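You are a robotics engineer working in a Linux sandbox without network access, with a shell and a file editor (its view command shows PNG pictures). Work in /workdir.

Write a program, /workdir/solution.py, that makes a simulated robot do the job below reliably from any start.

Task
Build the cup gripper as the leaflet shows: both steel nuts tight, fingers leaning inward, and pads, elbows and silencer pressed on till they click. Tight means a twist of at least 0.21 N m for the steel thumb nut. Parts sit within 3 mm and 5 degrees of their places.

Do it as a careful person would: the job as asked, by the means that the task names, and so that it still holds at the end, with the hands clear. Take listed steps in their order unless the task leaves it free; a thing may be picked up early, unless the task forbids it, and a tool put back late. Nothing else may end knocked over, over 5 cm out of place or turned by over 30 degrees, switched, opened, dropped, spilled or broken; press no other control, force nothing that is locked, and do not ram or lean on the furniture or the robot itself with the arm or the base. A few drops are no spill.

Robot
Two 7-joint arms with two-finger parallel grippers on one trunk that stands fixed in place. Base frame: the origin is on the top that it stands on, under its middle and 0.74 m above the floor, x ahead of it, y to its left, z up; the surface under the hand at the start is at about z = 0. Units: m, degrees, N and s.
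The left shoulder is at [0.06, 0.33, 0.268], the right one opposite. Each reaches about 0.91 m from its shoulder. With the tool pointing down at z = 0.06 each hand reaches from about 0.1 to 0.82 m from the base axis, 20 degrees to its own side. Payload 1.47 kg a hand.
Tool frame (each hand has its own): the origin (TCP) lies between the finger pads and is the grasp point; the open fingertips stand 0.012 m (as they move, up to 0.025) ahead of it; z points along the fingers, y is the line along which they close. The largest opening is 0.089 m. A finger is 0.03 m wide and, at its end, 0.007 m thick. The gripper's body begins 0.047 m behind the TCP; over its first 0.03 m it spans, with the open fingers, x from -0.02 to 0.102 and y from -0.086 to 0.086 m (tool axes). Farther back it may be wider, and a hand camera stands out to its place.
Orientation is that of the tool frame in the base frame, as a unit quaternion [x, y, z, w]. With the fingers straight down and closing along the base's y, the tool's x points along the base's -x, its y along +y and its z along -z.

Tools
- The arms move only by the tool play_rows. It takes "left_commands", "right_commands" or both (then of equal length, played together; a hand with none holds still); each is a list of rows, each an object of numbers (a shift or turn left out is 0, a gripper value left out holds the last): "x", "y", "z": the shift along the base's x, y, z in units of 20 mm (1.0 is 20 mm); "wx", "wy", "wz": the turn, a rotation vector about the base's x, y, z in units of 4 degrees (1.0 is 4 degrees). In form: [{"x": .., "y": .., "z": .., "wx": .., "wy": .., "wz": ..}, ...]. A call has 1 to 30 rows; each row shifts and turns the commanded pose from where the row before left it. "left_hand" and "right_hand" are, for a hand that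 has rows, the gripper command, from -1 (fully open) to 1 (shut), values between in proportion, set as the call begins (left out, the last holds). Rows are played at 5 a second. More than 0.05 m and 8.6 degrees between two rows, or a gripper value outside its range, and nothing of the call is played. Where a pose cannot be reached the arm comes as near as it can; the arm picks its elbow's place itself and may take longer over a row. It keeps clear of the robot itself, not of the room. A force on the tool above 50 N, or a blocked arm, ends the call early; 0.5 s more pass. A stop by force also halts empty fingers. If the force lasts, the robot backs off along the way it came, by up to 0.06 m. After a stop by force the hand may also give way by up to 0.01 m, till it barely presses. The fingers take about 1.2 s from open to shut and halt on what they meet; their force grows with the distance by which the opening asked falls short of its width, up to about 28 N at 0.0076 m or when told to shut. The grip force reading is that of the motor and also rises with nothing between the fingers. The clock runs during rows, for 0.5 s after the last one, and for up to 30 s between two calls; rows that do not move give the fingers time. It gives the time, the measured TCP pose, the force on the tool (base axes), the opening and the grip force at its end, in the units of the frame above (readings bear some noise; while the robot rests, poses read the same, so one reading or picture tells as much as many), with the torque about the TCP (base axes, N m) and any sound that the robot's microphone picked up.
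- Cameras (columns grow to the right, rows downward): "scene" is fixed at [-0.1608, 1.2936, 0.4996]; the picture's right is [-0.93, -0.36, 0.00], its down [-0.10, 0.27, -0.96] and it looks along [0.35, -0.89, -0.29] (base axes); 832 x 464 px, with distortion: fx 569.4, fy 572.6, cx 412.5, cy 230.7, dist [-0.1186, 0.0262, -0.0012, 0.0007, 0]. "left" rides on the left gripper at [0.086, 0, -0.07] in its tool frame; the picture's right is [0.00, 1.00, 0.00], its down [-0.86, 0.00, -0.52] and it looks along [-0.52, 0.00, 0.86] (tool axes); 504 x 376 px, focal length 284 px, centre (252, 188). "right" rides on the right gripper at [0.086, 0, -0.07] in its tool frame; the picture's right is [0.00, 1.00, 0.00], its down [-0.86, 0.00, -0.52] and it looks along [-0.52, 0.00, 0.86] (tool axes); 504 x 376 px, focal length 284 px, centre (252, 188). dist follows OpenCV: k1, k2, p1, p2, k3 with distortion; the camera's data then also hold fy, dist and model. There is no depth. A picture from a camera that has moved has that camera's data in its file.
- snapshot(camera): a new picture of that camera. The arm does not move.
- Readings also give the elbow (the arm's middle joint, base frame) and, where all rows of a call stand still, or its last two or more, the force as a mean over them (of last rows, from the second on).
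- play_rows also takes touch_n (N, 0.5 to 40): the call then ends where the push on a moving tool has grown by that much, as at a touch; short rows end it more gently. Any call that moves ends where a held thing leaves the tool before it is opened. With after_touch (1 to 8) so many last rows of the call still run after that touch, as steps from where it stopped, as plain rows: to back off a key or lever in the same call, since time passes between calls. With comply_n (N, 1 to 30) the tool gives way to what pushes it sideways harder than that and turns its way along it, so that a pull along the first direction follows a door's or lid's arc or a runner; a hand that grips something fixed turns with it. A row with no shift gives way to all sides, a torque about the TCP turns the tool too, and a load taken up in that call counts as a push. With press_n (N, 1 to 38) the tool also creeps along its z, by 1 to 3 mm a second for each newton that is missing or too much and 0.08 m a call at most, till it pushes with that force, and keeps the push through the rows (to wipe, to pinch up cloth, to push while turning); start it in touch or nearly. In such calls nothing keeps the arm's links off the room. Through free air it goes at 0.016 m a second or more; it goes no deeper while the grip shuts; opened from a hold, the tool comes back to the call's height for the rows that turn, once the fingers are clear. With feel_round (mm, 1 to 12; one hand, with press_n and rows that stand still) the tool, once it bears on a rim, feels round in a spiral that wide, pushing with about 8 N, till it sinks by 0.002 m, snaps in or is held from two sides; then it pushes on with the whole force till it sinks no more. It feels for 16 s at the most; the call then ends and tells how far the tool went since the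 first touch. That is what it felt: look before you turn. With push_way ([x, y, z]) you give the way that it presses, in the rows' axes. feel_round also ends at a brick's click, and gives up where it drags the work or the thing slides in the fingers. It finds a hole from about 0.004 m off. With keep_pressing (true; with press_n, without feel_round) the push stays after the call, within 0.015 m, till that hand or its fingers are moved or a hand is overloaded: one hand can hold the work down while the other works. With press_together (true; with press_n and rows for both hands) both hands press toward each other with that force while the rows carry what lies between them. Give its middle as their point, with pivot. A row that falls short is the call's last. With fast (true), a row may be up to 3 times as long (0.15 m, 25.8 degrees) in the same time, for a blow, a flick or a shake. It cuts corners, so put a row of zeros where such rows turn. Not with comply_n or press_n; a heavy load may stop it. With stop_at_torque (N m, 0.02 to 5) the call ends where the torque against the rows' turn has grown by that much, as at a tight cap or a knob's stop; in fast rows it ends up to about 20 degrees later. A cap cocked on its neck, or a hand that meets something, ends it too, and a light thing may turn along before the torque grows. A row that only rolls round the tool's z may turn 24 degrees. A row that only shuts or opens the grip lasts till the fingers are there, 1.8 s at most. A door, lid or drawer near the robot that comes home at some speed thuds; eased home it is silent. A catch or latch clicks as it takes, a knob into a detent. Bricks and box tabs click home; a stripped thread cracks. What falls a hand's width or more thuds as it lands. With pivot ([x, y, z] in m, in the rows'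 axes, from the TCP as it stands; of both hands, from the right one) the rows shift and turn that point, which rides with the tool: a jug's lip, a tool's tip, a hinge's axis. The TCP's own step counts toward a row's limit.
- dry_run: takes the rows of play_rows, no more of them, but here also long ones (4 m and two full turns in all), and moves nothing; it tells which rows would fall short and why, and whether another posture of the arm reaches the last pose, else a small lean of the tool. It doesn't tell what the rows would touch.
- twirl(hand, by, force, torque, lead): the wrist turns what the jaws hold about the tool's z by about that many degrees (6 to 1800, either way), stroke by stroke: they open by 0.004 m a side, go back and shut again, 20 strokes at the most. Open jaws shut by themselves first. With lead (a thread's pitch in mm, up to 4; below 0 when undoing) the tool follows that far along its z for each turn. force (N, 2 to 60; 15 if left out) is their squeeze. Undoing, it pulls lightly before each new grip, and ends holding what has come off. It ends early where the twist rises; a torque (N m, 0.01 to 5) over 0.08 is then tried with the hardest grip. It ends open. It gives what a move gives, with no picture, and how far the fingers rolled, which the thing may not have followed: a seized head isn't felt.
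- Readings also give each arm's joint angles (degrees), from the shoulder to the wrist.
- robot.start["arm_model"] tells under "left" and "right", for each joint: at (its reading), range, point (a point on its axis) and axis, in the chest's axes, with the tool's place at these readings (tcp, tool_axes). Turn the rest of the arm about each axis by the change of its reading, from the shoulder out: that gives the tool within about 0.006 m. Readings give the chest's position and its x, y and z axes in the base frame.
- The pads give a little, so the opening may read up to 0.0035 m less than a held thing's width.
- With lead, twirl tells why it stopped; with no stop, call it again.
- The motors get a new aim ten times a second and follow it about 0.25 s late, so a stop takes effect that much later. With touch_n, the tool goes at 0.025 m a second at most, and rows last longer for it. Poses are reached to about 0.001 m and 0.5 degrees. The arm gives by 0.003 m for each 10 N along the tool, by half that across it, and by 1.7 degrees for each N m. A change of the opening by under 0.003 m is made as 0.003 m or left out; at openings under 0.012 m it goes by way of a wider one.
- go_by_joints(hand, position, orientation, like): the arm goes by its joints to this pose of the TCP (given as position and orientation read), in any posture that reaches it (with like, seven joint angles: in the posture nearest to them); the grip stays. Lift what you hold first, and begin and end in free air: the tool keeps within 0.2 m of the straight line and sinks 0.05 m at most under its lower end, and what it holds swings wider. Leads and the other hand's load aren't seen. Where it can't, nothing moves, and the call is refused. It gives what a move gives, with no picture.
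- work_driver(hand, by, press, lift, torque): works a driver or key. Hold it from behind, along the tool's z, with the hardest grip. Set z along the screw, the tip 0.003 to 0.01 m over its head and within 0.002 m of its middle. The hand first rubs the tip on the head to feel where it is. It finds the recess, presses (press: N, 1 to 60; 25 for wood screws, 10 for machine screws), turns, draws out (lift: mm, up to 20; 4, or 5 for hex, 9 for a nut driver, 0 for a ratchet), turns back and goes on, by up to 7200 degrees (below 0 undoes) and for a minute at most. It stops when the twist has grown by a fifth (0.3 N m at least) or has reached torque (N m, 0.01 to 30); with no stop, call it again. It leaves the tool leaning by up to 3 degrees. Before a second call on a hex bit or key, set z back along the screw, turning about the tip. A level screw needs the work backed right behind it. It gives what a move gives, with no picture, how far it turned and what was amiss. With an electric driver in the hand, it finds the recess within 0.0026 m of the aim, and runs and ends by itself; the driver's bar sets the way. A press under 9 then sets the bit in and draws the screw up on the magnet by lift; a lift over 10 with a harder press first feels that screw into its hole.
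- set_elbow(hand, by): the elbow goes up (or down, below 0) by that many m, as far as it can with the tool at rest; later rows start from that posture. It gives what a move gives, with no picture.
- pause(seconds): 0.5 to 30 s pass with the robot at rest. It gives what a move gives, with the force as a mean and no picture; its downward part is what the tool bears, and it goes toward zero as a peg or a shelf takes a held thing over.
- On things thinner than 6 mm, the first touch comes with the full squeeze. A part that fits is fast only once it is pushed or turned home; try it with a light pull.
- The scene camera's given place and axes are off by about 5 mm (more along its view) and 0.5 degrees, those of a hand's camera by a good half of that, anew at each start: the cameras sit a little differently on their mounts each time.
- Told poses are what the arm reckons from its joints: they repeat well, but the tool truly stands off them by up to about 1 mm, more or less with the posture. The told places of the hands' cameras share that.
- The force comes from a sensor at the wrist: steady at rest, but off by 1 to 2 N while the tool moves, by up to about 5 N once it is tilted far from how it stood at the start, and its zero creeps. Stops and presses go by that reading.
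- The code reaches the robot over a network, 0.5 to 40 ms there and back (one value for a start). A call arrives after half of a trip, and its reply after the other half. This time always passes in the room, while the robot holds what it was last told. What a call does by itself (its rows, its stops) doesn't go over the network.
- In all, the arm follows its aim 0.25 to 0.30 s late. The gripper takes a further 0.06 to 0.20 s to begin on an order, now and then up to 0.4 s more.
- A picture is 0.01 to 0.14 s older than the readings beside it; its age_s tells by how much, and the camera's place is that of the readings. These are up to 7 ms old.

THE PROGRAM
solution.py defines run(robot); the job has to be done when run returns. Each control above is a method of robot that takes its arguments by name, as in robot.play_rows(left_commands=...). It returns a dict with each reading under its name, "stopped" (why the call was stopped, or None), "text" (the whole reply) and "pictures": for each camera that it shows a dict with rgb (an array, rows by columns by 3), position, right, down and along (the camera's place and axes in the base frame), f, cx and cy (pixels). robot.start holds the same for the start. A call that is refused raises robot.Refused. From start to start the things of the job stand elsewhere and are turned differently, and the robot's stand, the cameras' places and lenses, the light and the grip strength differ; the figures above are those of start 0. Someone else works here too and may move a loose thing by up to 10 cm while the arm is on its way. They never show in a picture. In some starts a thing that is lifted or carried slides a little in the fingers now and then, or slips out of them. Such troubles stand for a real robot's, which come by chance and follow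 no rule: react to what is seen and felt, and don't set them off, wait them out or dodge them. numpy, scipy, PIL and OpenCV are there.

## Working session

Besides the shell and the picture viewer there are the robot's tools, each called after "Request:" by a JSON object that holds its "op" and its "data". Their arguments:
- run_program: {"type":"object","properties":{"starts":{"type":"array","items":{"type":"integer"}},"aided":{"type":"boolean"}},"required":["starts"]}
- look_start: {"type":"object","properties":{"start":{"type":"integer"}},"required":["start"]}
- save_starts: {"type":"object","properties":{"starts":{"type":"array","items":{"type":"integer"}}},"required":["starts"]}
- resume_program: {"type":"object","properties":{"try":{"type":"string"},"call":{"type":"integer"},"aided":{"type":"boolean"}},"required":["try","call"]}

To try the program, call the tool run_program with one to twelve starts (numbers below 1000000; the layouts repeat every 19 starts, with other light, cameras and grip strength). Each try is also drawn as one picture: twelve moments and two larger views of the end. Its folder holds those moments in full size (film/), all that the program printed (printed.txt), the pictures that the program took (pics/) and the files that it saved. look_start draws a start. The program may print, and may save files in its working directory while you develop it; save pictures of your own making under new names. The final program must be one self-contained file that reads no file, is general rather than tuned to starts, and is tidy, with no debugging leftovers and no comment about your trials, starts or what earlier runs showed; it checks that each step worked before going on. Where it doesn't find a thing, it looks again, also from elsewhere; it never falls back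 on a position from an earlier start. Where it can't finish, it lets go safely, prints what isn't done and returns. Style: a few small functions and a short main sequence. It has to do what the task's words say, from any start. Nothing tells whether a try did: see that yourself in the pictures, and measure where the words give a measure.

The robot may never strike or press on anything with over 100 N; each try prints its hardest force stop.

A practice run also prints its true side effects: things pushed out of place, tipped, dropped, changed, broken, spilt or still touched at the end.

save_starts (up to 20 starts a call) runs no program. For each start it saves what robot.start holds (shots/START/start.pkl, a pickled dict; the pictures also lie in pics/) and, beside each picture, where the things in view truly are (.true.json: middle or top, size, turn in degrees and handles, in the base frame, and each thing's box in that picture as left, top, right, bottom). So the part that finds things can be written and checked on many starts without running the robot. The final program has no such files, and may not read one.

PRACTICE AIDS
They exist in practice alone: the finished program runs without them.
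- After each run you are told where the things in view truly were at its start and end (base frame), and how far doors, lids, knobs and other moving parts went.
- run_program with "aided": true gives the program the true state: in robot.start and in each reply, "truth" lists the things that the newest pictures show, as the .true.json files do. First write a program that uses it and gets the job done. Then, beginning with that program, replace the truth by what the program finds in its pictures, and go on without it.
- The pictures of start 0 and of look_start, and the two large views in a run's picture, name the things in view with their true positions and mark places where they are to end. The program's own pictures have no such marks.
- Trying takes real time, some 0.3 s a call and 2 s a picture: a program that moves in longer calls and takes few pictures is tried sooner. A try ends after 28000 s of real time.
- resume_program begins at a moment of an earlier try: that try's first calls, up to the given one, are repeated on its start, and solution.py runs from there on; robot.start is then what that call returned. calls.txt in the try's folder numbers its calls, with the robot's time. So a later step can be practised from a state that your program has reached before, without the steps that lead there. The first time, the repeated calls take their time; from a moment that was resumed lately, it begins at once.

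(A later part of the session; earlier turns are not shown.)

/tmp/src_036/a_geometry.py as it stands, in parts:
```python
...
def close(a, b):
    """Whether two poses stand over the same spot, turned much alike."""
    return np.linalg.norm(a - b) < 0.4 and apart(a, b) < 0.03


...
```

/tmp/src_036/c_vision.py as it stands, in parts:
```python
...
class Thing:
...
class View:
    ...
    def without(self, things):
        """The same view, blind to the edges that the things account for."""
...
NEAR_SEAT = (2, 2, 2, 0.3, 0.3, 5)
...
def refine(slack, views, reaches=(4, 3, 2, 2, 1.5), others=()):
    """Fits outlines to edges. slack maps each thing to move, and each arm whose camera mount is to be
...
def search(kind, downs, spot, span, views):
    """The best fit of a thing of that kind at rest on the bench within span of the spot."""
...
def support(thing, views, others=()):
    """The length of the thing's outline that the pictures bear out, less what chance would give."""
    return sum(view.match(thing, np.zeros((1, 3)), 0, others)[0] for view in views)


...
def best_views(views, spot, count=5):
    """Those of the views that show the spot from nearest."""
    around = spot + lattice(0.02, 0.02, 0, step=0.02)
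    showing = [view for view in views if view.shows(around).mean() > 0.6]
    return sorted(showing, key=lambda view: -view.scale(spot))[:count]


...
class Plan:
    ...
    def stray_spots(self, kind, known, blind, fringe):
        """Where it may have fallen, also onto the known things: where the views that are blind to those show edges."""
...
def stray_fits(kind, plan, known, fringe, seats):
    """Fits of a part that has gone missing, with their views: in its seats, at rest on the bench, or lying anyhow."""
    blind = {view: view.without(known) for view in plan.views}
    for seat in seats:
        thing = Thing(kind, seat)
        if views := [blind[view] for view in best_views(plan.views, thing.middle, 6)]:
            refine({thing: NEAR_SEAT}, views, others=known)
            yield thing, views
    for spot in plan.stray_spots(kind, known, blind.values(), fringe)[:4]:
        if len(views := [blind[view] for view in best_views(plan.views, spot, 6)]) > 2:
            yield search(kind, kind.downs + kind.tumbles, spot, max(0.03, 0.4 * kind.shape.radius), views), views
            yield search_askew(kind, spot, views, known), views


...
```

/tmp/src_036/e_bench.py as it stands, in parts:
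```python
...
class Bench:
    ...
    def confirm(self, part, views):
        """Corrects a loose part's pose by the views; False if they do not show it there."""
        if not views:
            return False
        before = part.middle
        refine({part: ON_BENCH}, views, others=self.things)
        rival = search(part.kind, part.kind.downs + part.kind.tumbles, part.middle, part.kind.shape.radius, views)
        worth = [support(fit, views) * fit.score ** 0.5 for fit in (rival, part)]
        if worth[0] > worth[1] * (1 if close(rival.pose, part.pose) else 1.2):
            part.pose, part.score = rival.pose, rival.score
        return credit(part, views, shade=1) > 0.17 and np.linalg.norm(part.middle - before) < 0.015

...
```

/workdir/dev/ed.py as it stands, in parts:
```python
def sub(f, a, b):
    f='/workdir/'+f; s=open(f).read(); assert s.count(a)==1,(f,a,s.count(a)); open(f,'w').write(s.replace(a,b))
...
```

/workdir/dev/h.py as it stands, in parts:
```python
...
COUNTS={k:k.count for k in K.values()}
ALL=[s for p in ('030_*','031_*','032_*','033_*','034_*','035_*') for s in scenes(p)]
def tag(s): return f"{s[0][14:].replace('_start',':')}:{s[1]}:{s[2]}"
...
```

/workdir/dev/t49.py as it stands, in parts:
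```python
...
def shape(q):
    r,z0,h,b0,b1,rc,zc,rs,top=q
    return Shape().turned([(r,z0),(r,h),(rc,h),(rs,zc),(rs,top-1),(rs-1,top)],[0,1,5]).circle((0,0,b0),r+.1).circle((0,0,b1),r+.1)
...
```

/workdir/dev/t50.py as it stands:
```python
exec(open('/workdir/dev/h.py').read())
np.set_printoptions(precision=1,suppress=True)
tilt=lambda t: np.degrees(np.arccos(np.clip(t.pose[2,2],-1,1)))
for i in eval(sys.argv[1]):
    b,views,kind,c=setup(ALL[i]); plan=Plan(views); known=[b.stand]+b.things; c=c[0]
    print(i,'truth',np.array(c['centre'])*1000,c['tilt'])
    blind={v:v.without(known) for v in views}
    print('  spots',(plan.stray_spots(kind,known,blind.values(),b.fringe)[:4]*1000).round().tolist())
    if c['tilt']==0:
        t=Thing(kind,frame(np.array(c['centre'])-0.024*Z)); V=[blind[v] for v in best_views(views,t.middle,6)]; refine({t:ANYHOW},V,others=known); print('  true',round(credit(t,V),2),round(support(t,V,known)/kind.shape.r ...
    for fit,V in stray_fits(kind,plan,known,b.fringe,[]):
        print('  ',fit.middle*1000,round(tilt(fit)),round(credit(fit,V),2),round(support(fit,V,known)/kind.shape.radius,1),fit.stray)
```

```bash
cd /workdir; export OMP_NUM_THREADS=1 OPENBLAS_NUM_THREADS=1
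python - <<'E'
exec(open('/workdir/dev/ed.py').read())
sub('src/c_vision.py','''    """Fits of a part that has gone missing, with their views: in its seats, at rest on the bench, or lying anyhow."""
    blind = {view: view.without(known) for view in plan.views}
    for seat in seats:
        thing = Thing(kind, seat)
        if views := [blind[view] for view in best_views(plan.views, thing.middle, 6)]:
            refine({thing: NEAR_SEAT}, views, others=known)
            yield thing, views
    for spot in plan.stray_spots(kind, known, blind.values(), fringe)[:4]:
''','''    """Fits of a part that has gone missing, with their views: in its seats, at rest on the bench, or lying anyhow."""
    blind, perches = {view: view.without(known) for view in plan.views}, []
    for seat in seats:
        thing = Thing(kind, seat)
        perches.append(thing.middle + 0.012 * Z)
        if views := [blind[view] for view in best_views(plan.views, thing.middle, 6)]:
            refine({thing: NEAR_SEAT}, views, others=known)
            yield thing, views
    for spot in [*plan.stray_spots(kind, known, blind.values(), fringe)[:4], *perches]:
''')
sub('src/e_bench.py','''        rival = search(part.kind, part.kind.downs + part.kind.tumbles, part.middle, part.kind.shape.radius, views)
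        worth = [support(fit, views) * fit.score ** 0.5 for fit in (rival, part)]
        if worth[0] > worth[1] * (1 if close(rival.pose, part.pose) else 1.2):
            part.pose, part.score = rival.pose, rival.score
''','''        if not part.stray:
            rival = search(part.kind, part.kind.downs + part.kind.tumbles, part.middle, part.kind.shape.radius, views)
            worth = [support(fit, views) * fit.score ** 0.5 for fit in (rival, part)]
            if worth[0] > worth[1] * (1 if close(rival.pose, part.pose) else 1.2):
                part.pose, part.score = rival.pose, rival.score
''')
sub('dev/h.py',"'035_*')","'035_*','037_*')")
E
python - <<'E'
exec(open('/workdir/dev/h.py').read())
print([(i,tag(s)) for i,s in enumerate(ALL) if i>=164])
E
grep -n "stray" src/*.py
```

```text
[(164, '037:38:34:nut'), (165, '037:38:100:silencer'), (166, '037:38:181:elbow'), (167, '037:38:287:elbow'), (168, '037:38:311:finger'), (169, '037:38:335:finger'), (170, '037:38:379:pad'), (171, '037:38:405:pad'), (172, '037:40:107:silencer'), (173, '037:40:151:elbow'), (174, '037:40:197:elbow'), (175, '037:40:220:finger'), (176, '037:40:244:finger'), (177, '037:40:267:pad'), (178, '037:40:289:pad'), (179, '037:43:33:nut'), (180, '037:43:63:silencer'), (181, '037:43:107:elbow'), (182, '037:43:133:elbow'), (183, '037:43:210:finger'), (184, '037:43:254:finger'), (185, '037:43:280:pad'), (186, '037:43:302:pad'), (187, '037:45:72:nut'), (188, '037:45:118:silencer'), (189, '037:45:213:elbow'), (190, '037:45:239:elbow'), (191, '037:45:262:finger'), (192, '037:45:286:finger'), (193, '037:45:309:pad'), (194, '037:45:412:pad'), (195, '037:50:35:nut'), (196, '037:50:64:silencer'), (197, '037:50:88:elbow'), (198, '037:50:116:elbow'), (199, '037:50:138:finger'), (200, '037:50:163:finger'),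 (201, '037:50:186:pad'), (202, '037:50:210:pad')]
src/c_vision.py:16:    stray: bool = False    # whether it lies on or against something after a fall
src/c_vision.py:290:    tries = [Thing(kind, shifted(turn, spot - apply(turn, shape.middle)), stray=True) for turn in turns]
src/c_vision.py:299:        tries = best + [Thing(kind, moved(thing.pose, np.r_[0, 0, 0, turn], thing.middle), stray=True)
src/c_vision.py:398:    def stray_spots(self, kind, known, blind, fringe):
src/c_vision.py:433:def stray_fits(kind, plan, known, fringe, seats):
src/c_vision.py:442:    for spot in [*plan.stray_spots(kind, known, blind.values(), fringe)[:4], *perches]:
src/c_vision.py:451:    for fit, views in stray_fits(kind, plan, known, fringe, seats):
src/c_vision.py:452:        trust, worth = credit(fit, views), support(fit, views, known) / kind.shape.radius / (1.15 if fit.stray else 1)
src/d_motion.py:129:        strayed; True if it ends on a touch. It does not turn, as the wrist has play."""
src/e_bench.py:100:            if fixed or not thing.stray and self.confirm(thing, best_views(plan.views, thing.middle)):
src/e_bench.py:112:        if not part.stray:
src/f_plan.py:104:        self.floor = bench.ground(stand=True) if part.stray else self.ground     # a stray part may hide something
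src/f_plan.py:221:    resort. A stray part goes first, as it may be in the way, and by way of a stop, as its pose is not sure."""
src/f_plan.py:225:    strays, options = [part for part in parts if part.stray], []
src/f_plan.py:226:    planners = [Planner(bench, part, slot) for part in strays or parts]
src/f_plan.py:228:    for way, dearest in ways[1:] if strays else ways:
src/g_job.py:45:    part.stray = False
```

```bash
cd /workdir; export OMP_NUM_THREADS=1 OPENBLAS_NUM_THREADS=1; (python dev/t45.py "[171,166,165,188]" > /tmp/a.txt 2>&1 &  python dev/t45.py "[202,182,196,193]" > /tmp/b.txt 2>&1; wait); cat /tmp/a.txt /tmp/b.txt; python dev/t50.py "[171]" 2>&1 | tail -12
```

```text
171 037:38:405:pad t30 [off 0.2 t29 0.62 STRAY] U w22 p-0 s0 c5 22s 6s
166 037:38:181:elbow t25 [off 1.6 t25 0.43 STRAY] U w16 p20 s0 c11 63s 3s
165 037:38:100:silencer t0 [off 4.8 t179 0.46 STRAY] L w20 p-35 s0 c23 40s 4s
188 037:45:118:silencer t90 [off 0.9 t90 0.50] !!!! no carry 6s 4s
202 037:50:210:pad t12 [off 0.3 t11 0.50 STRAY] U w22 p-0 s0 c4 41s 17s
182 037:43:133:elbow t21 [off 0.7 t21 0.43 STRAY] U w16 p-35 s0 c11 63s 3s
196 037:50:64:silencer t0 [off 1.0 t0 0.56] FINAL w20 p-0 s0 c6 4s 0s
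193 037:45:309:pad t135 [off 1.2 t141 0.39 STRAY] ROUGH w22 p10 s0 c68 26s 5s
171 truth [303. 214. 137.] 30
  spots [[300.0, 220.0, 113.0]]
   [270.3 186.4  10.3] 90 0.0 0.5 False
   [305.6 218.7 126.8] 27 0.3 5.0 True
```

```bash
cd /workdir; cat src/f_plan.py
```

```text
# ---------------------------------------------------------------- choosing how to carry a part

EASY = 7                   # a direct move that costs less is taken without looking for a better way


@dataclass(eq=False)
class Hold:
    """A way to take a part."""
    tool: np.ndarray       # the tool's pose in the part's frame as the fingers shut
    held: np.ndarray       # the part's pose in the tool frame once they have
    width: float           # of the part, in mm
    gap: int               # how wide the fingers open for it
    skew: float            # how far the fingers stand askew to the part
    cost: float
    rough: bool = False    # whether it leaves the part's pose in doubt


@dataclass(eq=False)
class Move:
    arm: Arm
    hold: Hold
    target: np.ndarray     # where the part is to go
    cost: float


def upright(pose):
    return pose[2, 2] > 0.95


def tool_at(point, across, pitch, grip):
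    """The tool's pose with a point between its pads, as deep as the bench and the part allow.
    It leans by pitch about the line of closing; above 0 the camera is raised."""
    sin, cos = np.sin(np.radians(pitch)), np.cos(np.radians(pitch))
    share = min(grip.depth, point[2] / MM - 1.5) / (15 * abs(sin) + grip.depth * cos)
    on_pad = (np.sign(-pitch) * 15 * (1 - share) * MM, 0, fingertip(grip.width * MM) - grip.depth * share * MM)
    return frame(point, (across - 90) * Z) @ DOWN @ spin(pitch, Y) @ frame(-np.array(on_pad))


def fouls(kind, held, widths, ways=(-Z,), margin=0.0):
    """Whether fingertips just outside these widths would meet the part as they come from these ways of the tool frame."""
    tips = np.array([(x, y, fingertip(widths[0] * MM) / MM)
                     for x in range(-15, 16, 5) for width in widths for y in both(width / 2 + 1.5)]) * MM
    back = inv(held)
    return any(kind.shape.entry(apply(back, tips), apply(back, tips + 0.04 * way), margin).min() < 1 for way in ways)


def grazes(kind, held, gap, ways=(-Z,)):
    """Whether the open fingers would all but touch the part on their way in."""
    return fouls(kind, held, (gap - 3, gap + 12), ways, 1.5 * MM)


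def holds(kind, pose, grips, pitches, skews=(0,)):
    """The ways to take a part with fingers that close along a level line."""
    twins = kind.alike(pose)
    turns = [(0, 0)] if len(twins) > 2 else list(itertools.product((0, 180), skews))
    for twin, (rank, grip) in itertools.product(twins, enumerate(grips)):
        across, point = twin[:3, :3] @ grip.across, apply(twin, np.array(grip.point) * MM)
        if abs(across[2]) < 0.22 and point[2] > 0.005:
            for pitch, (flip, skew) in itertools.product(pitches, turns):
                square, tool = (tool_at(point, heading(across) + flip + turn, pitch, grip) for turn in (0, skew))
                gap, cost = grip.width + 14 + abs(skew) // 2, rank + abs(pitch) / 40 + abs(skew) / 6 + (skew / 26) ** 6
                blocked = skew and grazes(kind, inv(tool) @ twin, gap, (-Z, tool[2, :3]))
                if not blocked and not fouls(kind, inv(square) @ twin, [grip.width]):
                    yield Hold(inv(pose) @ tool, inv(square) @ twin, grip.width, gap, skew, cost)


def pinchings(kind, pose):
    """The frames of a part's pinches, for fingers that close level or along the pinch: with width, skew and cost."""
    for rank, (lines, point, width) in enumerate(kind.pinches):
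        for across in np.array(lines) @ pose[:3, :3].T:
            slope = np.degrees(np.arcsin(np.clip(across[2], -1, 1)))
            level = frame(apply(pose, np.array(point) * MM), heading(across) * Z)
            if abs(slope) < (8 if lines is ROUND else 35):
                yield level, width, abs(slope), rank / 2 + abs(slope) / 6
            if 15 < abs(slope) < 55 and lines is not ROUND:
                yield level @ spin(-slope, Y), width, 0, rank / 2 + abs(slope) / 10


def rough_holds(kind, pose):
    """The ways to take a part however it lies: at any of its pinches, and with any spot of the pads."""
    ways = itertools.product((-90, 90), (0, 10, -10, 20, -20, 35), (0, 6, -6, 11, -11), (9, 4, 2), (16, 8))
    for (pinch, width, skew, cost), (flip, pitch, along, depth, spare) in itertools.product(pinchings(kind, pose), ways):
        tool = pinch @ spin(flip) @ DOWN @ spin(pitch, Y) @ frame((along * MM, 0, depth * MM - fingertip(width * MM)))
        held, gap = inv(tool) @ pose, round(width + spare + skew / 3)
        clears_palm = apply(held, kind.shape.corners)[:, 2].min() > -0.04
        if clears_palm and not shortfall(tool, width) and not grazes(kind, held, gap):
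            cost += TIGHT + abs(pitch) / 20 + abs(along) / 5 + 8 / depth + 24 / spare
            yield Hold(inv(pose) @ tool, held, width, gap, skew, cost, rough=True)


def shortfall(tool, gap):
    """By how much the hand would have to be higher to stay clear of the bench."""
    return max(0, 1.5 * MM - apply(tool, hand_shape(gap).corners)[:, 2].min())


class Planner:
    """Finds the next move that brings a part to its slot, if need be by way of a free spot on the bench."""

    def __init__(self, bench, part, slot):
        self.bench, self.part, self.kind, self.slot = bench, part, part.kind, slot
        self.ground, self.efforts, self.takeable = bench.ground(part, stand=True), {}, {}
        self.floor = bench.ground(stand=True) if part.stray else self.ground     # a stray part may hide something

    def effort(self, arm, tool, gap):
        key = arm, (tool.round(3) + 0.0).tobytes(), gap
        if key not in self.efforts:
            strain = arm.strain(tool) + sum(3 + 3 * close(pose, tool) for pose in arm.shunned if apart(pose, tool) < 0.03)
            self.efforts[key] = strain + self.ground.crowding(arm, tool, gap) if strain < np.inf else strain
        return self.efforts[key]

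    def picks(self, pose, holds):
        for hold, arm in itertools.product(holds, self.bench.arms):
            cost = hold.cost + self.effort(arm, pose @ hold.tool, hold.gap)
            if cost < np.inf:
                yield Move(arm, hold, pose, cost)

    def moves(self, picks, targets):
        """The ways to go on from the picks to the targets, which come with their costs; the best first.
        Where the fingers would meet the bench first, the part may be let go from just above it."""
        found = []
        for pick, (target, cost) in itertools.product(picks, targets):
            tool, gap = target @ inv(pick.hold.held), round(pick.hold.width + 12)
            if (fall := shortfall(tool, gap)) < (20 if pick.hold.rough else 6) * MM:
                cost += pick.cost + 3 * max(fall / MM - 1.2, 0) + self.effort(pick.arm, above(tool, fall), gap)
                found += [Move(pick.arm, pick.hold, target, cost)] * bool(cost < np.inf)
        return sorted(found, key=lambda move: move.cost)

    def direct(self, pose=None):
        """The moves to the slot, from this pose if one is given; only a kind's best grip is true enough for that."""
        pose = self.part.pose if pose is None else pose
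        picks = self.picks(pose, holds(self.kind, pose, self.kind.grips[:1], (0,))) if upright(pose) else []
        return self.moves(picks, [(twin, 0) for twin in self.kind.alike(self.slot)])

    @cached_property
    def spots(self):
        """Some places near the part that have room all round, with their costs."""
        room = cv2.distanceTransform((self.floor.tops == 0).astype('uint8'), cv2.DIST_L2, 5) * CELL
        worth = np.minimum(room, 0.1) - 0.08 * np.linalg.norm(CELLS - self.part.middle, axis=2)
        reach = np.min([np.linalg.norm(CELLS - arm.base, axis=2) for arm in self.bench.arms], axis=0)
        worth[(room < min(self.kind.shape.radius, 0.045) + 0.015) | (abs(reach - 0.38) > 0.14) | (CELLS[..., 0] < 0.14)] = -1
        found = []
        while len(found) < 6 and worth.max() > -1:
            best = np.unravel_index(worth.argmax(), worth.shape)
            found.append((CELLS[best], 2 - 20 * worth[best]))
            worth[np.linalg.norm(CELLS - CELLS[best], axis=2) < 0.11] = -1
        return found

    def placings(self, rest):
        """A pose at rest turned every way on the free spots, where it fits, with the spots' costs."""
        for (spot, cost), yaw in itertools.product(self.spots, range(0, 360, 30)):
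            pose = frame(spot, yaw * Z) @ rest
            if self.floor.dip(pose, self.kind.shape.cloud, 1) < MM:
                yield pose, cost

    def rests(self, down):
        """Poses on the free spots, each with what it would cost to go on: to the slot, or from lying to standing."""
        found = []
        for pose, cost in self.placings(self.kind.rest(down)):
            if upright(pose):
                onward = self.direct(pose)
            else:
                onward = self.moves(self.picks(pose, holds(self.kind, pose, self.kind.grips, (55, -35))), self.rightings(down))
            if onward:
                found.append((pose, cost + onward[0].cost))
        return found

    @cached_property
    def stands(self):
        return self.rests(-Z)

    def rightings(self, down):
        """The stands; for a part that lies head down also those that a quarter turn reaches, to settle from."""
        down, rest = unit(np.array(down, float)), self.kind.rest
        if not 0.1 < down[2] < 0.95:
            return self.stands
        lean = inv(rest(-Z)) @ rest(down[2] * down - Z)
        return self.stands + [(pose @ lean, cost + 3) for pose, cost in self.stands]

    def staged(self):
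        """The moves that stand the part on a free spot, or lay it there so that it can be stood up next."""
        pose, down, stops = self.part.pose, -self.part.pose[2, :3], self.part.stops
        targets = [(target, cost + 3) for target, cost in self.rightings(down)]
        if not upright(pose):
            targets += [(target, cost + 7 + 6 * len(stops)) for target, cost in self.rests(-X if down[2] > 0.95 else down)
                        if not any(close(target, stop) for stop in stops)]
        skews = (0,) if self.kind is COVER else (0, 12, -12, 24, -24, 36, -36)     # a small part swivels in the fingers
        return self.moves(self.picks(pose, holds(self.kind, pose, self.kind.grips, (0, 20, -20, 35, -35, 55), skews)), targets)

    def rough(self):
        """The moves that just bring the part to a free spot, where it may settle as it will."""
        pose = self.part.pose
        picks = sorted(self.picks(pose, rough_holds(self.kind, pose)), key=lambda pick: pick.cost)[:60]
        foot = np.r_[self.part.middle[:2], apply(pose, self.kind.shape.corners)[:, 2].min()]
        return self.moves(picks, self.placings(shifted(pose, -foot)))

    def works(self, move):
        """Whether the robot itself finds the move within reach."""
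        arm, hold = move.arm, move.hold
        if self.takeable.get((arm, hold), 3) == 0:
            return False
        self.bench.park(next(other for other in self.bench.arms if other is not arm))
        ground, pick, place = self.bench.ground(self.part), self.part.pose @ hold.tool, move.target @ inv(hold.held)
        there = ground.route(arm, arm.pose, above(pick), cloud_of(hold.gap)) + [pick] * 3
        back = ground.route(arm, above(pick), arm.home, cloud_of(hold.gap))
        if (arm, hold) not in self.takeable and not arm.reaches(there + back):
            self.takeable[arm, hold] = 0
            return False
        self.takeable[arm, hold] = self.takeable.get((arm, hold), 3) - 1
        onward = ground.route(arm, above(pick), above(place), cloud_of(hold.gap, self.part, hold.held))
        return arm.reaches(there + onward + [place] * 3)


def above(pose, height=0.045):
    return shifted(pose, height * Z)


def choose_move(bench, parts, slot):
    """The part to take next and its move. A stop on the way has to be worth it, and a rough hold is the last
    resort. A stray part goes first, as it may be in the way, and by way of a stop, as its pose is not sure."""
    for arm in bench.arms:
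        if arm.askew:
            bench.park(arm)
    strays, options = [part for part in parts if part.stray], []
    planners = [Planner(bench, part, slot) for part in strays or parts]
    ways = (Planner.direct, EASY), (Planner.staged, TIGHT), (Planner.rough, np.inf)
    for way, dearest in ways[1:] if strays else ways:
        options += [(planner, move) for planner in planners for move in way(planner)]
        for planner, move in sorted(options, key=lambda option: option[1].cost):
            if move.cost < dearest and planner.works(move):
                return planner.part, move
    raise Trouble(f'no arm can carry the {parts[0].kind.name}')
```

```bash
cd /workdir; cat src/a_geometry.py src/b_parts.py
```

```text
"""Builds the cup gripper with two arms, guided by the hand cameras and the wrist force."""
import itertools
import re
from contextlib import suppress
from copy import copy
from dataclasses import dataclass
from functools import cache, cached_property

import cv2
import numpy as np
from scipy.ndimage import maximum_filter1d
from scipy.spatial import ConvexHull
from scipy.spatial.transform import Rotation

MM = 0.001
X, Y, Z = np.eye(3)


class Trouble(Exception):
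    """A step did not work out."""


# ---------------------------------------------------------------- geometry

def unit(v):
    return v / (np.linalg.norm(v, axis=-1, keepdims=True) + 1e-12)


def frame(position=(0, 0, 0), turn=(0, 0, 0)):
    """A 4x4 pose from a position and a rotation vector in degrees."""
    pose = np.eye(4)
    pose[:3, :3] = cv2.Rodrigues(np.radians(np.array(turn, float)))[0]
    pose[:3, 3] = position
    return pose


def spin(degrees, axis=Z):
    return frame(turn=degrees * np.asarray(axis))


def shifted(pose, shift):
    return frame(shift) @ pose


def apply(pose, points):
    return np.asarray(points) @ pose[:3, :3].T + pose[:3, 3]


def turn_between(a, b):
    """The rotation vector (degrees, base axes) that takes pose a to pose b."""
    return Rotation.from_matrix(b[:3, :3] @ a[:3, :3].T).as_rotvec(degrees=True)


def apart(a, b):
    """The level distance between two poses."""
    return np.linalg.norm((a - b)[:2, 3])


def close(a, b):
    """Whether two poses stand over the same spot, turned much alike."""
    return np.linalg.norm(a - b) < 0.4 and apart(a, b) < 0.03


def heading(v):
    return np.degrees(np.arctan2(v[1], v[0]))


def wrap(degrees):
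    return (degrees + 180) % 360 - 180


inv = np.linalg.inv
DOWN = spin(180, Y)


def spokes_round(axis, count):
    angle = 2 * np.pi * np.arange(count)[:, None] / count
    first = unit(np.cross(Y, axis))
    return np.cos(angle) * first + np.sin(angle) * np.cross(axis, first)


class Shape:
    """A union of convex solids with the edges that show in pictures; drawn in mm, kept in m."""

    def __init__(self, step=2.0):
        self.step = step
        self.hulls = []
        self.solids = []                  # half spaces, one array per solid
        self.edges = np.zeros((0, 6))     # point, tangent
        self.rings = np.zeros((0, 8))     # centre, axis, radius, slope of round faces

    def solid(self, points):
        self.hulls.append(ConvexHull(np.asarray(points, float) * MM))
        self.solids.append(np.unique(self.hulls[-1].equations.round(7), axis=0))
        return self

    def shares(self, length):
        count = max(1, round(length / self.step))
        return (np.arange(count)[:, None] + 0.5) / count

    def line(self, *points):
        for a, b in itertools.pairwise(np.array(points, float)):
            along = a + self.shares(np.linalg.norm(b - a)) * (b - a)
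            self.edges = np.r_[self.edges, np.c_[along * MM, np.tile(unit(b - a), (len(along), 1))]]
        return self

    def rectangle(self, xs, ys, z):
        return self.line(*[(xs[i], ys[j], z) for i, j in ((0, 0), (1, 0), (1, 1), (0, 1), (0, 0))])

    def prism(self, outline, ys):
        """An outline in x and z, drawn out along y."""
        near, far = ([(x, y, z) for x, z in outline] for y in ys)
        for a, b in zip(near, far):
            self.line(a, b)
        return self.line(*near, near[0]).line(*far, far[0]).solid(near + far)

    def box(self, xs, ys, zs):
        return self.prism([(xs[0], zs[0]), (xs[1], zs[0]), (xs[1], zs[1]), (xs[0], zs[1])], ys)

    def circle(self, centre, radius, axis=Z):
        spokes = spokes_round(axis, max(8, round(2 * np.pi * radius / self.step)))
        self.edges = np.r_[self.edges, np.c_[(centre + radius * spokes) * MM, np.cross(axis, spokes)]]
        return self

    def turned(self, profile, rims=(), foot=(0, 0, 0), axis=Z):
        """A round body from (radius, height) pairs; rims lists those that are sharp edges."""
        for (r0, h0), (r1, h1) in itertools.pairwise(profile):
            if h1 > h0:
                self.solid(np.concatenate([foot + h * axis + r * spokes_round(axis, 16)
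                                           for r, h in ((r0, h0), (r1, h1))]))
                for t in self.shares(np.hypot(r1 - r0, h1 - h0))[:, 0]:
                    centre, radius = foot + (h0 + t * (h1 - h0)) * axis, r0 + t * (r1 - r0)
                    self.rings = np.r_[self.rings, [[*centre * MM, *axis, radius * MM, (r1 - r0) / (h1 - h0)]]]
        for radius, height in (profile[i] for i in rims):
            self.circle(foot + height * axis, radius, axis)
        return self

    @cached_property
    def corners(self):
        return np.concatenate([hull.points for hull in self.hulls])

    @cached_property
    def middle(self):
        return (self.corners.min(0) + self.corners.max(0)) / 2

    @cached_property
    def radius(self):
        return np.linalg.norm(self.corners - self.middle, axis=1).max()

    @cached_property
    def cloud(self):
        """Points all over the surface, about 6 mm apart."""
        found = []
        for a, b, c in np.concatenate([hull.points[hull.simplices] for hull in self.hulls]):
            count = int(np.linalg.norm([a - b, b - c, c - a], axis=1).max() / (6 * MM)) + 1
            i, j = np.array(np.tril_indices(count + 1))[..., None] / count
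            found.append(a + i * (b - a) + j * (c - b))
        found = np.concatenate([self.corners, *found])
        return found[np.unique((found / (5 * MM)).round(), axis=0, return_index=True)[1]]

    def contour(self, eye):
        """Points and tangents of the edges and outlines that can be seen from eye."""
        centre, axis, radius, slope = np.split(self.rings, [3, 6, 7], axis=1)
        height = ((eye - centre) * axis).sum(1, keepdims=True)
        side = eye - centre - height * axis
        cos = (radius + slope * height) / (np.linalg.norm(side, axis=1, keepdims=True) + 1e-9)
        found = [self.edges]
        for sin in np.sqrt(np.maximum(1 - cos ** 2, 0)) * np.array([1, -1])[:, None, None]:
            spoke = cos * unit(side) + sin * np.cross(axis, unit(side))
            found.append(np.c_[centre + radius * spoke, unit(axis + slope * spoke)][abs(cos[:, 0]) < 0.97])
        found = np.concatenate(found)
        found = found[self.entry(eye, found[:, :3], -0.25 * MM) == 1]
        return found[:, :3], found[:, 3:]

    def entry(self, starts, ends, grow=0.0):
        """The share of each line from start to end that lies before the shape; 1 where it is not met."""
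        first = np.ones(len(ends))
        for planes in self.solids:
            rate = (ends - starts) @ planes[:, :3].T + 1e-12
            cut = (grow - starts @ planes[:, :3].T - planes[:, 3]) / rate
            enter, leave = np.where(rate < 0, cut, 0).max(1), np.where(rate > 0, cut, 1).min(1)
            first = np.where(enter < np.minimum(leave, first), enter, first)
        return first


# ---------------------------------------------------------------- the parts and the robot's hand

def both(half):
    return -half, half


def housing_shape():
    shape = Shape(4).box(both(28), both(113), (0, 35)).box((-66, -28), both(68), (0, 15))
    shape.rectangle(both(15.1), both(73.4), 35)
    for y in (-100, 100):
        shape.turned([(4.2, 46), (4.2, 62), (3.2, 63)], [2], (0, y, 0))
    for y, radius in ((-48, 2.8), (0, 4.2), (48, 2.8)):
        shape.turned([(radius, 15), (radius, 25), (radius - 1, 26.5)], [0, 2], (-50, y, 0))
    return shape


def cover_shape():
    shape = Shape(4).circle((0, 0, 11), 6).circle((0, 0, 0.9), 6)
    for z in 0.9, 11:
        shape.rectangle(both(28), both(113), z)
    for side in -1, 1:
        for z in 0.9, 11:
            shape.rectangle(both(11.4), (side * 25.2, side * 62.9), z).circle((0, side * 100, z), 4)
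        for x in both(28):
            shape.line((x, side * 113, 0.9), (x, side * 113, 11))
        for xs, ys in ((11.4, 28), both(113)), (both(28), (62.9, 113)), (both(28), (-1, 25.2)):
            shape.solid([(side * x, side * y, z) for x in xs for y in ys for z in (0.9, 11)])
    return shape


def jaw_shape():
    shape = Shape().prism([(-27.5, 0), (25.8, 0), (35.5, 11), (-27.5, 11)], both(15))
    shape.box(both(14.7), both(10.6), (11, 29))
    for x in (-9, 9):
        shape.turned([(2.8, 29), (2.8, 39.5), (1.8, 40.5)], [0, 2], (x, 0, 0))
    return shape


def finger_shape():
    outline = [(-15, 0), (15, 0), (15, 12), (18.1, 50), (18.1, 57.5), (2.3, 57.5), (2.3, 50), (-15, 12)]
    shape = Shape()
    for y in both(10.9):
        shape.line(*[(x, y, z) for x, z in outline + outline[:1]])
    for x, z in (outline[i] for i in (0, 1, 4, 5, 7)):
        shape.line((x, -10.9, z), (x, 10.9, z))
    for slab in ((0, 1, 2, 7), (2, 3, 6, 7), (3, 4, 5, 6)):
        shape.solid([(outline[i][0], y, outline[i][1]) for i in slab for y in both(10.9)])
    return shape.turned([(3.8, 57.5), (3.8, 74.7), (2.8, 75.7)], [0, 2], (10.2, 0, 0))


def piston_shape():
    shape = Shape().turned([(14.8, 0), (14.8, 14.4), (12.4, 14.4), (5.6, 30.5), (5.6, 46.3), (4.6, 47.3)], [0, 1, 5])
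    return shape.circle((0, 0, 5.7), 14.9).circle((0, 0, 8.3), 14.9)


def nut_shape():
    shape = Shape().turned([(10, 0), (10, 8), (14.7, 8), (14.7, 20.5)], [0, 2, 3])
    return shape.circle((0, 0, 20.5), 4.2).circle((0, 0, 0), 4.2)


def silencer_shape():
    return Shape().turned([(10, 0), (10, 29.5), (7, 36)], [0, 2]).circle((0, 0, 0), 4.8)


def pad_shape():
    return Shape().turned([(10.2, 0), (10.2, 24)], [0, 1]).circle((0, 0, 0), 4.8).circle((0, 0, 0), 3.7)


def elbow_shape():
    shape = Shape(1.5).turned([(7.7, 0), (7.7, 23.5), (6.6, 26.5), (4, 28.3)], [0, 2]).circle((0, 0, 0), 3.1)
    seam = [(np.sqrt(7.7 ** 2 - y ** 2), y, 19.9 + z) for _, y, z in 5 * spokes_round(X, 20)]
    return shape.line(*seam, seam[0]).turned([(5, 6), (5, 15.7)], [1], (0, 0, 19.9), X)


def leaflet_shape():
    face = [(-96.3, -210, 4.7), (52.3, -210, 262), (52.3, 210, 262), (-96.3, 210, 4.7)]
    side = [(-96.3, 0), (-96.3, 4.7), (52.3, 262), (97, 0)]
    return Shape(12).line(*face, face[0]).solid([(x, y, z) for x, z in side for y in both(210)])


def stand_shape():
    """The robot's own feet: the camera mast on its bracket, and the two arms up to their shoulders."""
    shape = Shape(50).turned([(48, 0), (48, 90)]).box((-110, 73), both(29), (85, 110)).box((-150, 18), both(18), (110, 700))
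    for y in both(330):
        shape.turned([(64, 0), (64, 12), (50, 12), (50, 170), (65, 180), (65, 330)], foot=(60, y, 0))
        shape.box((-60, 60), (y - 25, y + 25), (0, 70))
    return shape


@dataclass
class Grip:
    across: np.ndarray     # the line along which the fingers close
    point: tuple           # where they meet, in mm
    depth: float           # how far the fingertips reach past that point, in mm
    width: float           # in mm


@dataclass(eq=False)
class Kind:
    name: str
    shape: Shape
    count: int
    colour: tuple          # brightness, redness and greenness beside the bench's
    sweep: int             # the range of turns about its z that has to be searched; 0 if it is round
    downs: tuple = (-Z,)   # its directions that point down as it is laid out
    tumbles: tuple = ()    # those that may point down after a fall
    grips: tuple = ()      # the best first
    pinches: tuple = ()    # where else it can be held, the best first: lines of closing, point and width in mm

    def likeness(self, colours):
        """From 0 to 1, how well the colours agree with its own."""
        tolerance = np.array([0.6, 0.15 + 0.3 * abs(self.colour[1]), 0.15])
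        return np.exp(-(((colours - np.array(self.colour)) / tolerance) ** 2).sum(-1))

    def rest(self, down):
        """The pose at rest on the bench, with its middle over the origin."""
        turn = Rotation.align_vectors([-Z], [unit(np.array(down, float))])[0]
        pose = frame(turn=turn.as_rotvec(degrees=True))
        x, y, _ = apply(pose, self.shape.middle)
        return shifted(pose, (-x, -y, -apply(pose, self.shape.corners)[:, 2].min()))

    def alike(self, pose):
        """The poses that cannot be told from this one, turned about the vertical."""
        return [pose @ spin(yaw) for yaw in range(0, 360, self.sweep or 15)] if abs(pose[2, 2]) > 0.95 else [pose]


ROUND = spokes_round(Z, 24)[:12]
STEEL = (-0.1, -0.08, -0.02)
STAND = Kind('stand', stand_shape(), 1, STEEL, 360)
HOUSING = Kind('housing', housing_shape(), 1, (-1.05, -0.18, -0.05), 360)
BENCH_EDGE = Kind('edge', Shape(20).line((0, -900, 0), (0, 900, 0)).solid(np.r_[np.eye(3), -np.eye(3)]), 1, STEEL, 0)
LEAFLET = Kind('leaflet', leaflet_shape(), 2, (0.2, -0.09, -0.03), 30)
COVER = Kind('cover', cover_shape(), 1, (-0.55, -0.36, 0.36), 180, grips=[Grip(X, (0, 0, 6), 3.5, 56)],
             pinches=[([X], (0, y, 6), 56) for y in (0, -45, 45)] + [([X], (x, y, 6), 17) for x in both(19.7) for y in both(44)]
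             + [([Z], (x, y, 6), 12) for y in (0, -78, 78) for x in both(19)])
PISTON = Kind('piston', piston_shape(), 1, (-0.8, 1.35, 0.41), 0, tumbles=((1, 0, 0.28), X),
              grips=[Grip(Y, (0, 0, 41), 8, 12)],
              pinches=[(ROUND, (0, 0, 40), 12), (ROUND, (0, 0, 6), 30), ([Z], (0, 0, 24), 48)])
JAW = Kind('jaw', jaw_shape(), 2, STEEL, 360, tumbles=((0, 1, 0.24), (0, -1, 0.24), (-1, 0, 0.54), (1, 0, 0.83)),
           grips=[Grip(Y, (0, 0, 22), 7, 22), Grip(X, (0, 0, 35), 20, 30), Grip(Y, (0, 0, 16), 12, 30)],
           pinches=[([Y], (0, 0, 22), 22), ([X], (0, 0, 22), 30), ([Y], (-15, 0, 6), 30), ([Y], (15, 0, 6), 30),
                    ([Z], (0, 0, 20), 41), ([Z], (-22, 0, 6), 11), ([Z], (21, 0, 6), 11), ([X], (4, 0, 9), 63)])
NUT = Kind('nut', nut_shape(), 2, STEEL, 0, tumbles=(Z, X, (1, 0, -0.59)),
           grips=[Grip(Y, (0, 0, 23), 13, 30), Grip(Y, (2, 0, 13), 6, 30)],
           pinches=[(ROUND, (0, 0, 14), 30), ([Z], (0, 0, 10), 21)])
SILENCER = Kind('silencer', silencer_shape(), 1, (0.25, -0.06, -0.01), 0, downs=(X,), tumbles=(-Z, Z),
                grips=[Grip(Y, (0, 0, 22), 8, 20), Grip(Y, (8, 0, 14), 10, 20)],
                pinches=[(ROUND, (0, 0, 23), 20), (ROUND, (0, 0, 8), 20), ([Z], (0, 0, 18), 36)])
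ELBOW = Kind('elbow', elbow_shape(), 2, (-0.33, -1.1, -0.03), 360, downs=((0.19, 1, 0), (0.19, -1, 0)),
             tumbles=(-Z, Z, -X), grips=[Grip(Y, (0, 0, 22), 14, 16), Grip(X, (4, 0, 19.5), 11.5, 25),
                                         Grip(Z, (0, 0, 14), 8, 28), Grip(Y, (10, 0, 17), 9, 16)],
             pinches=[(ROUND, (0, 0, 8), 16), ([Y], (0, 0, 19), 16), ([X], (4, 0, 20), 25), ([Z], (0, 0, 14), 28)])
FINGER = Kind('finger', finger_shape(), 2, STEEL, 360, tumbles=(Y, -Y, (1, 0, -0.06), (-1, 0, 0.34)),
              grips=[Grip(Y, (6, 0, 46), 8, 22), Grip(X, (9.7, 0, 54), 4, 17), Grip(X, (0, 0, 4), 8, 30)],
              pinches=[([Y], (9, 0, 48), 22), ([Y], (4, 0, 26), 22), ([Y], (0, 0, 5), 22), ([X], (10, 0, 54), 17),
                       ([X], (0, 0, 6), 30)])
PAD = Kind('pad', pad_shape(), 2, (-0.5, 1.42, 0.1), 0, tumbles=(X, Z),
           grips=[Grip(Y, (0, 0, 24), 16, 22), Grip(Y, (7, 0, 12), 10, 22)],
           pinches=[(ROUND, (0, 0, 17), 22), (ROUND, (0, 0, 8), 22), ([Z], (0, 0, 12), 25)])


def fingertip(opening):
    """How far the fingertips stand ahead of the TCP; the fingers swing on links."""
    return np.sqrt(0.055 ** 2 - (opening / 2 - 0.009) ** 2) - 0.030


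def finger_outline(gap):
    """The lines where the open fingers stand out against the bench, in the tool frame."""
    tip, shape = fingertip(gap * MM) / MM, Shape(0.7)
    for side in (-1, 1):
        for line in (((15, 7.7, -13), (15, 7.7, -2.5)), ((15, 2.7, -1.4), (15, 6.8, -1.4)), ((9, 13.1, -12), (9, 13.1, -30)),
                     ((-12, 0, -1.8), (12, 0, -1.8)), ((-14, 0, -4), (-14, 0, -30))):
            shape.line(*[(x, side * (gap / 2 + y), tip + z) for x, y, z in line])
    return shape.solid(np.r_[np.eye(3), -np.eye(3)])


@cache
def hand_shape(gap):
    """The hand with its fingers gap mm apart, its camera and the wrist, in the tool frame."""
    tip, shape = fingertip(gap * MM) / MM, Shape(50)
    for side in (-1, 1):
        for half, outline in ((15, [(0, 0), (7.5, 0), (7.5, -38), (0, -38)]),
                              (9, [(2, -9), (13, -9), (13, -40), (2, -40)]),
                              (13, [(3, -38), (15, -38), (46, -62 - gap / 6), (40 - gap / 2, -110), (8 - gap / 2, -80)])):
            shape.solid([(x, side * (gap / 2 + y), tip + z) for x in both(half) for y, z in outline])
    shape.prism([(-20, -44), (33, -44), (38, -90), (38, -150), (-38, -150), (-38, -90)], both(52))
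    shape.box((-57, -30), both(18), (-115, -80))
    shape.prism([(70, -80), (102, -60), (114, -80), (82, -102)], both(24))
    shape.prism([(30, -150), (30, -125), (82, -85), (95, -95)], both(15))
    return shape.turned([(42, -200), (42, -150)])


WRIST = Shape().turned([(35, -305), (62, -275), (62, -220), (35, -190)]).cloud[::5]
```

```bash
cd /workdir; sed -n 24,172p src/c_vision.py; ./build.sh; python -m pyflakes solution.py 2>&1 | head; awk 'length>125' solution.py | wc -l; awk 'length>130' solution.py
```

```text
def of_kind(things, kind):
    return [thing for thing in things if thing.kind is kind]


def blur(image, sigma):
    return cv2.GaussianBlur(image.astype('float32'), (0, 0), sigma)


def disc(radius):
    return cv2.getStructuringElement(cv2.MORPH_ELLIPSE, (2 * radius + 1,) * 2)


class View:
    """A picture of a hand camera, prepared for matching outlines."""

    def __init__(self, arm, picture):
        self.arm, self.tool, self.gap = arm, arm.pose, round(arm.opening / MM)
        self.focal, self.centre = picture['f'], np.array([picture['cx'], picture['cy']]) - 0.5
        self.picture, self.size, self.spreads = picture, np.array(picture['rgb'].shape[1::-1]), {}

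    @property
    def rgb(self):
        return blur(self.picture['rgb'], 0.7) / 255

    @property
    def camera(self):
        return self.tool @ self.arm.mount

    def pixels(self, local):
        return local[..., :2] / np.maximum(local[..., 2:], 0.01) * self.focal + self.centre

    def project(self, points):
        return self.pixels(apply(inv(self.camera), points))

    def scale(self, point):
        return self.focal / max(np.linalg.norm(point - self.camera[:3, 3]), 0.05)

    def at(self, image, points):
        """The image's values where the points show; at its border for points beyond."""
        u, v = np.moveaxis(np.clip(self.project(points) + 0.5, 0, self.size - 1).astype(int), -1, 0)
        return image[v, u]

    def shows(self, points):
        return self.at(self.free, points) > 0

    @cached_property
    def free(self):
        """1 where the picture is neither covered by the hand nor near its border."""
        free = np.zeros(self.size[::-1], 'uint8')
        free[3:-3, 3:-3] = 1
        for hull in hand_shape(self.gap).hulls[:7]:
            self.fill(free, apply(self.tool, hull.points), 0)
        return cv2.erode(free, disc(3))

    def fill(self, mask, corners, value):
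        if (apply(inv(self.camera), corners)[:, 2] > 0).any():
            cv2.fillConvexPoly(mask, cv2.convexHull(self.project(corners).round().astype('int32')), value)

    def covered(self, things):
        """Which pixels show one of the things, or lie close beside one."""
        mask = np.zeros_like(self.free)
        for thing in things:
            for hull in thing.kind.shape.hulls:
                self.fill(mask, apply(thing.pose, hull.points), 1)
        return cv2.dilate(mask, disc(9)) > 0

    @cached_property
    def colour(self):
        """Log brightness, redness and greenness of each pixel beside those of the bench."""
        colour = np.log(self.rgb + 0.02) @ np.array([[1 / 3, 1 / 3, 1 / 3], [1, 0, -1], [-0.5, 1, -0.5]]).T
        samples = np.r_[self.at(colour, BENCH_POINTS)[self.shows(BENCH_POINTS)], [BENCH_COLOUR]]
        bench = np.median(samples, axis=0)
        for scale in (2, 1, 1):
            weight = np.exp(-(((samples - bench) / (0.3, 0.05, 0.03) / scale) ** 2).sum(1)) + 1e-12
            bench = weight @ samples / weight.sum()
        return (colour - bench).astype('float16')

    @cached_property
    def slopes(self):
        mix = np.array([[1, 1, 1], [4.5, 0, -4.5], [-2.25, 4.5, -2.25]], 'float32') / 3
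        rgb = self.rgb
        channels = np.sqrt(rgb * 0.65 / np.quantile(rgb[::4, ::4], 0.8).item()) @ mix.T
        return [cv2.Sobel(channels, cv2.CV_32F, *order, scale=FINE / 8).round().astype('int16') for order in ((1, 0), (0, 1))]

    def outline(self, thing, others=()):
        """The thing's contour where the others do not hide it: points, their pixels and normals there."""
        points, tangents = thing.kind.shape.contour(apply(inv(thing.pose), self.camera[:3, 3]))
        seen = ~hidden(self.camera[:3, 3], apply(thing.pose, points), set(others) - {thing})
        points, tangents = points[seen], tangents[seen]
        points, ahead = apply(thing.pose, points), apply(thing.pose, points + 0.1 * MM * tangents)
        pixels = self.project(points)
        along = (self.project(ahead) - pixels) / (0.1 * MM) * thing.kind.shape.step * MM
        return points, pixels, along[:, ::-1] * (-1, 1)

    def without(self, things):
        """The same view, blind to the edges that the things account for."""
        view = copy(self)
        view.free, view.spreads = self.free.copy(), {}
        for thing in things:
            _, pixels, normals = self.outline(thing, things)
            along = normals[:, ::-1] * (0.5, -0.5)
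            cv2.polylines(view.free, np.int32(np.stack([pixels - along, pixels + along], 1) + 0.5), False, 0, 3)
        view.ridges = [ridge * view.free for ridge in self.ridges]
        return view

    def edge_offsets(self, pixels, normals, reach):
        """How far along each normal the picture has an edge, and how far to trust it."""
        steps = np.arange(-reach - 1, reach + 1.1, 0.5)
        probes = np.float32(pixels[:, None] + steps[:, None] * normals[:, None])
        gx, gy = (cv2.remap(slope, probes, None, cv2.INTER_CUBIC) / FINE for slope in self.slopes)
        nx, ny = normals.T[..., None, None]
        across, along = np.linalg.norm(gx * nx + gy * ny, axis=2), np.linalg.norm(gx * ny - gy * nx, axis=2)
        before, here, after = across[:, :-2], across[:, 1:-1], across[:, 2:]
        peak = (here > before) & (here >= after) & (here > 1.5 * along[:, 1:-1])
        best = np.arange(len(pixels)), (peak * here ** 0.3 * np.exp(-(steps[1:-1] / reach) ** 2)).argmax(1)
        before, here, after, peak = before[best], here[best], after[best], peak[best]
        offset = peak * (steps[1:-1][best[1]] + (before - after) / (4 * (before - 2 * here + after) - 1e-9))
        return offset, peak * here ** 2 / (here ** 2 + 0.007 ** 2) / (1 + (2 * offset / reach) ** 2) ** 2

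    def match(self, thing, shifts, step, others=()):
        """The length of the thing's outline that the picture bears out, for each of its shifts."""
        points, _, normals = self.outline(thing, others)
        local = apply(inv(self.camera), points)
        scale = self.scale(thing.middle)
        pixels = self.pixels((local[:, None] + shifts @ self.camera[:3, :3]).astype('float32'))
        u, v = (np.clip(pixels[..., i] + 0.5, 0, self.size[i] - 1).astype('int32') for i in (0, 1))
        bins = (np.arctan2(normals[:, 1], normals[:, 0]) / np.pi * BINS).round().astype('int32') % BINS
        found = self.evidence(int(np.clip(0.5 * step * scale, 1, 8)))[bins[:, None], v, u]
        return np.linalg.norm(normals, axis=1) / (100 * scale) @ found

    @cached_property
    def ridges(self):
        """For each direction, how clearly an edge runs through each pixel, from 0 to 100."""
        gx, gy = np.float32(self.slopes) / FINE
        cos, sin = (gx * gx - gy * gy).sum(2), (2 * gx * gy).sum(2)
        strength = np.hypot(cos, sin) ** 0.5
        strength = np.maximum(strength - blur(strength, 2), 0) ** 2
        clear, angle = strength / (strength + 0.005 ** 2) * self.free, np.arctan2(sin, cos) / 2
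        return [np.uint8(100 * clear * np.cos(angle - k * np.pi / BINS) ** 16 + 0.5) for k in range(BINS)]

    def evidence(self, spread):
        """The ridges, spread by some pixels, less what any outline would find nearby."""
        if spread not in self.spreads:
            wide = np.array([cv2.dilate(ridge, disc(spread)) for ridge in self.ridges])
            chance = np.uint8(cv2.blur(wide.mean(0), (41, 41)) + 15.5)
            self.spreads[spread] = np.int8(wide * self.free) - np.int8(chance * self.free)
        return self.spreads[spread]

1707 solution.py
python3.13: No module named pyflakes
9
```

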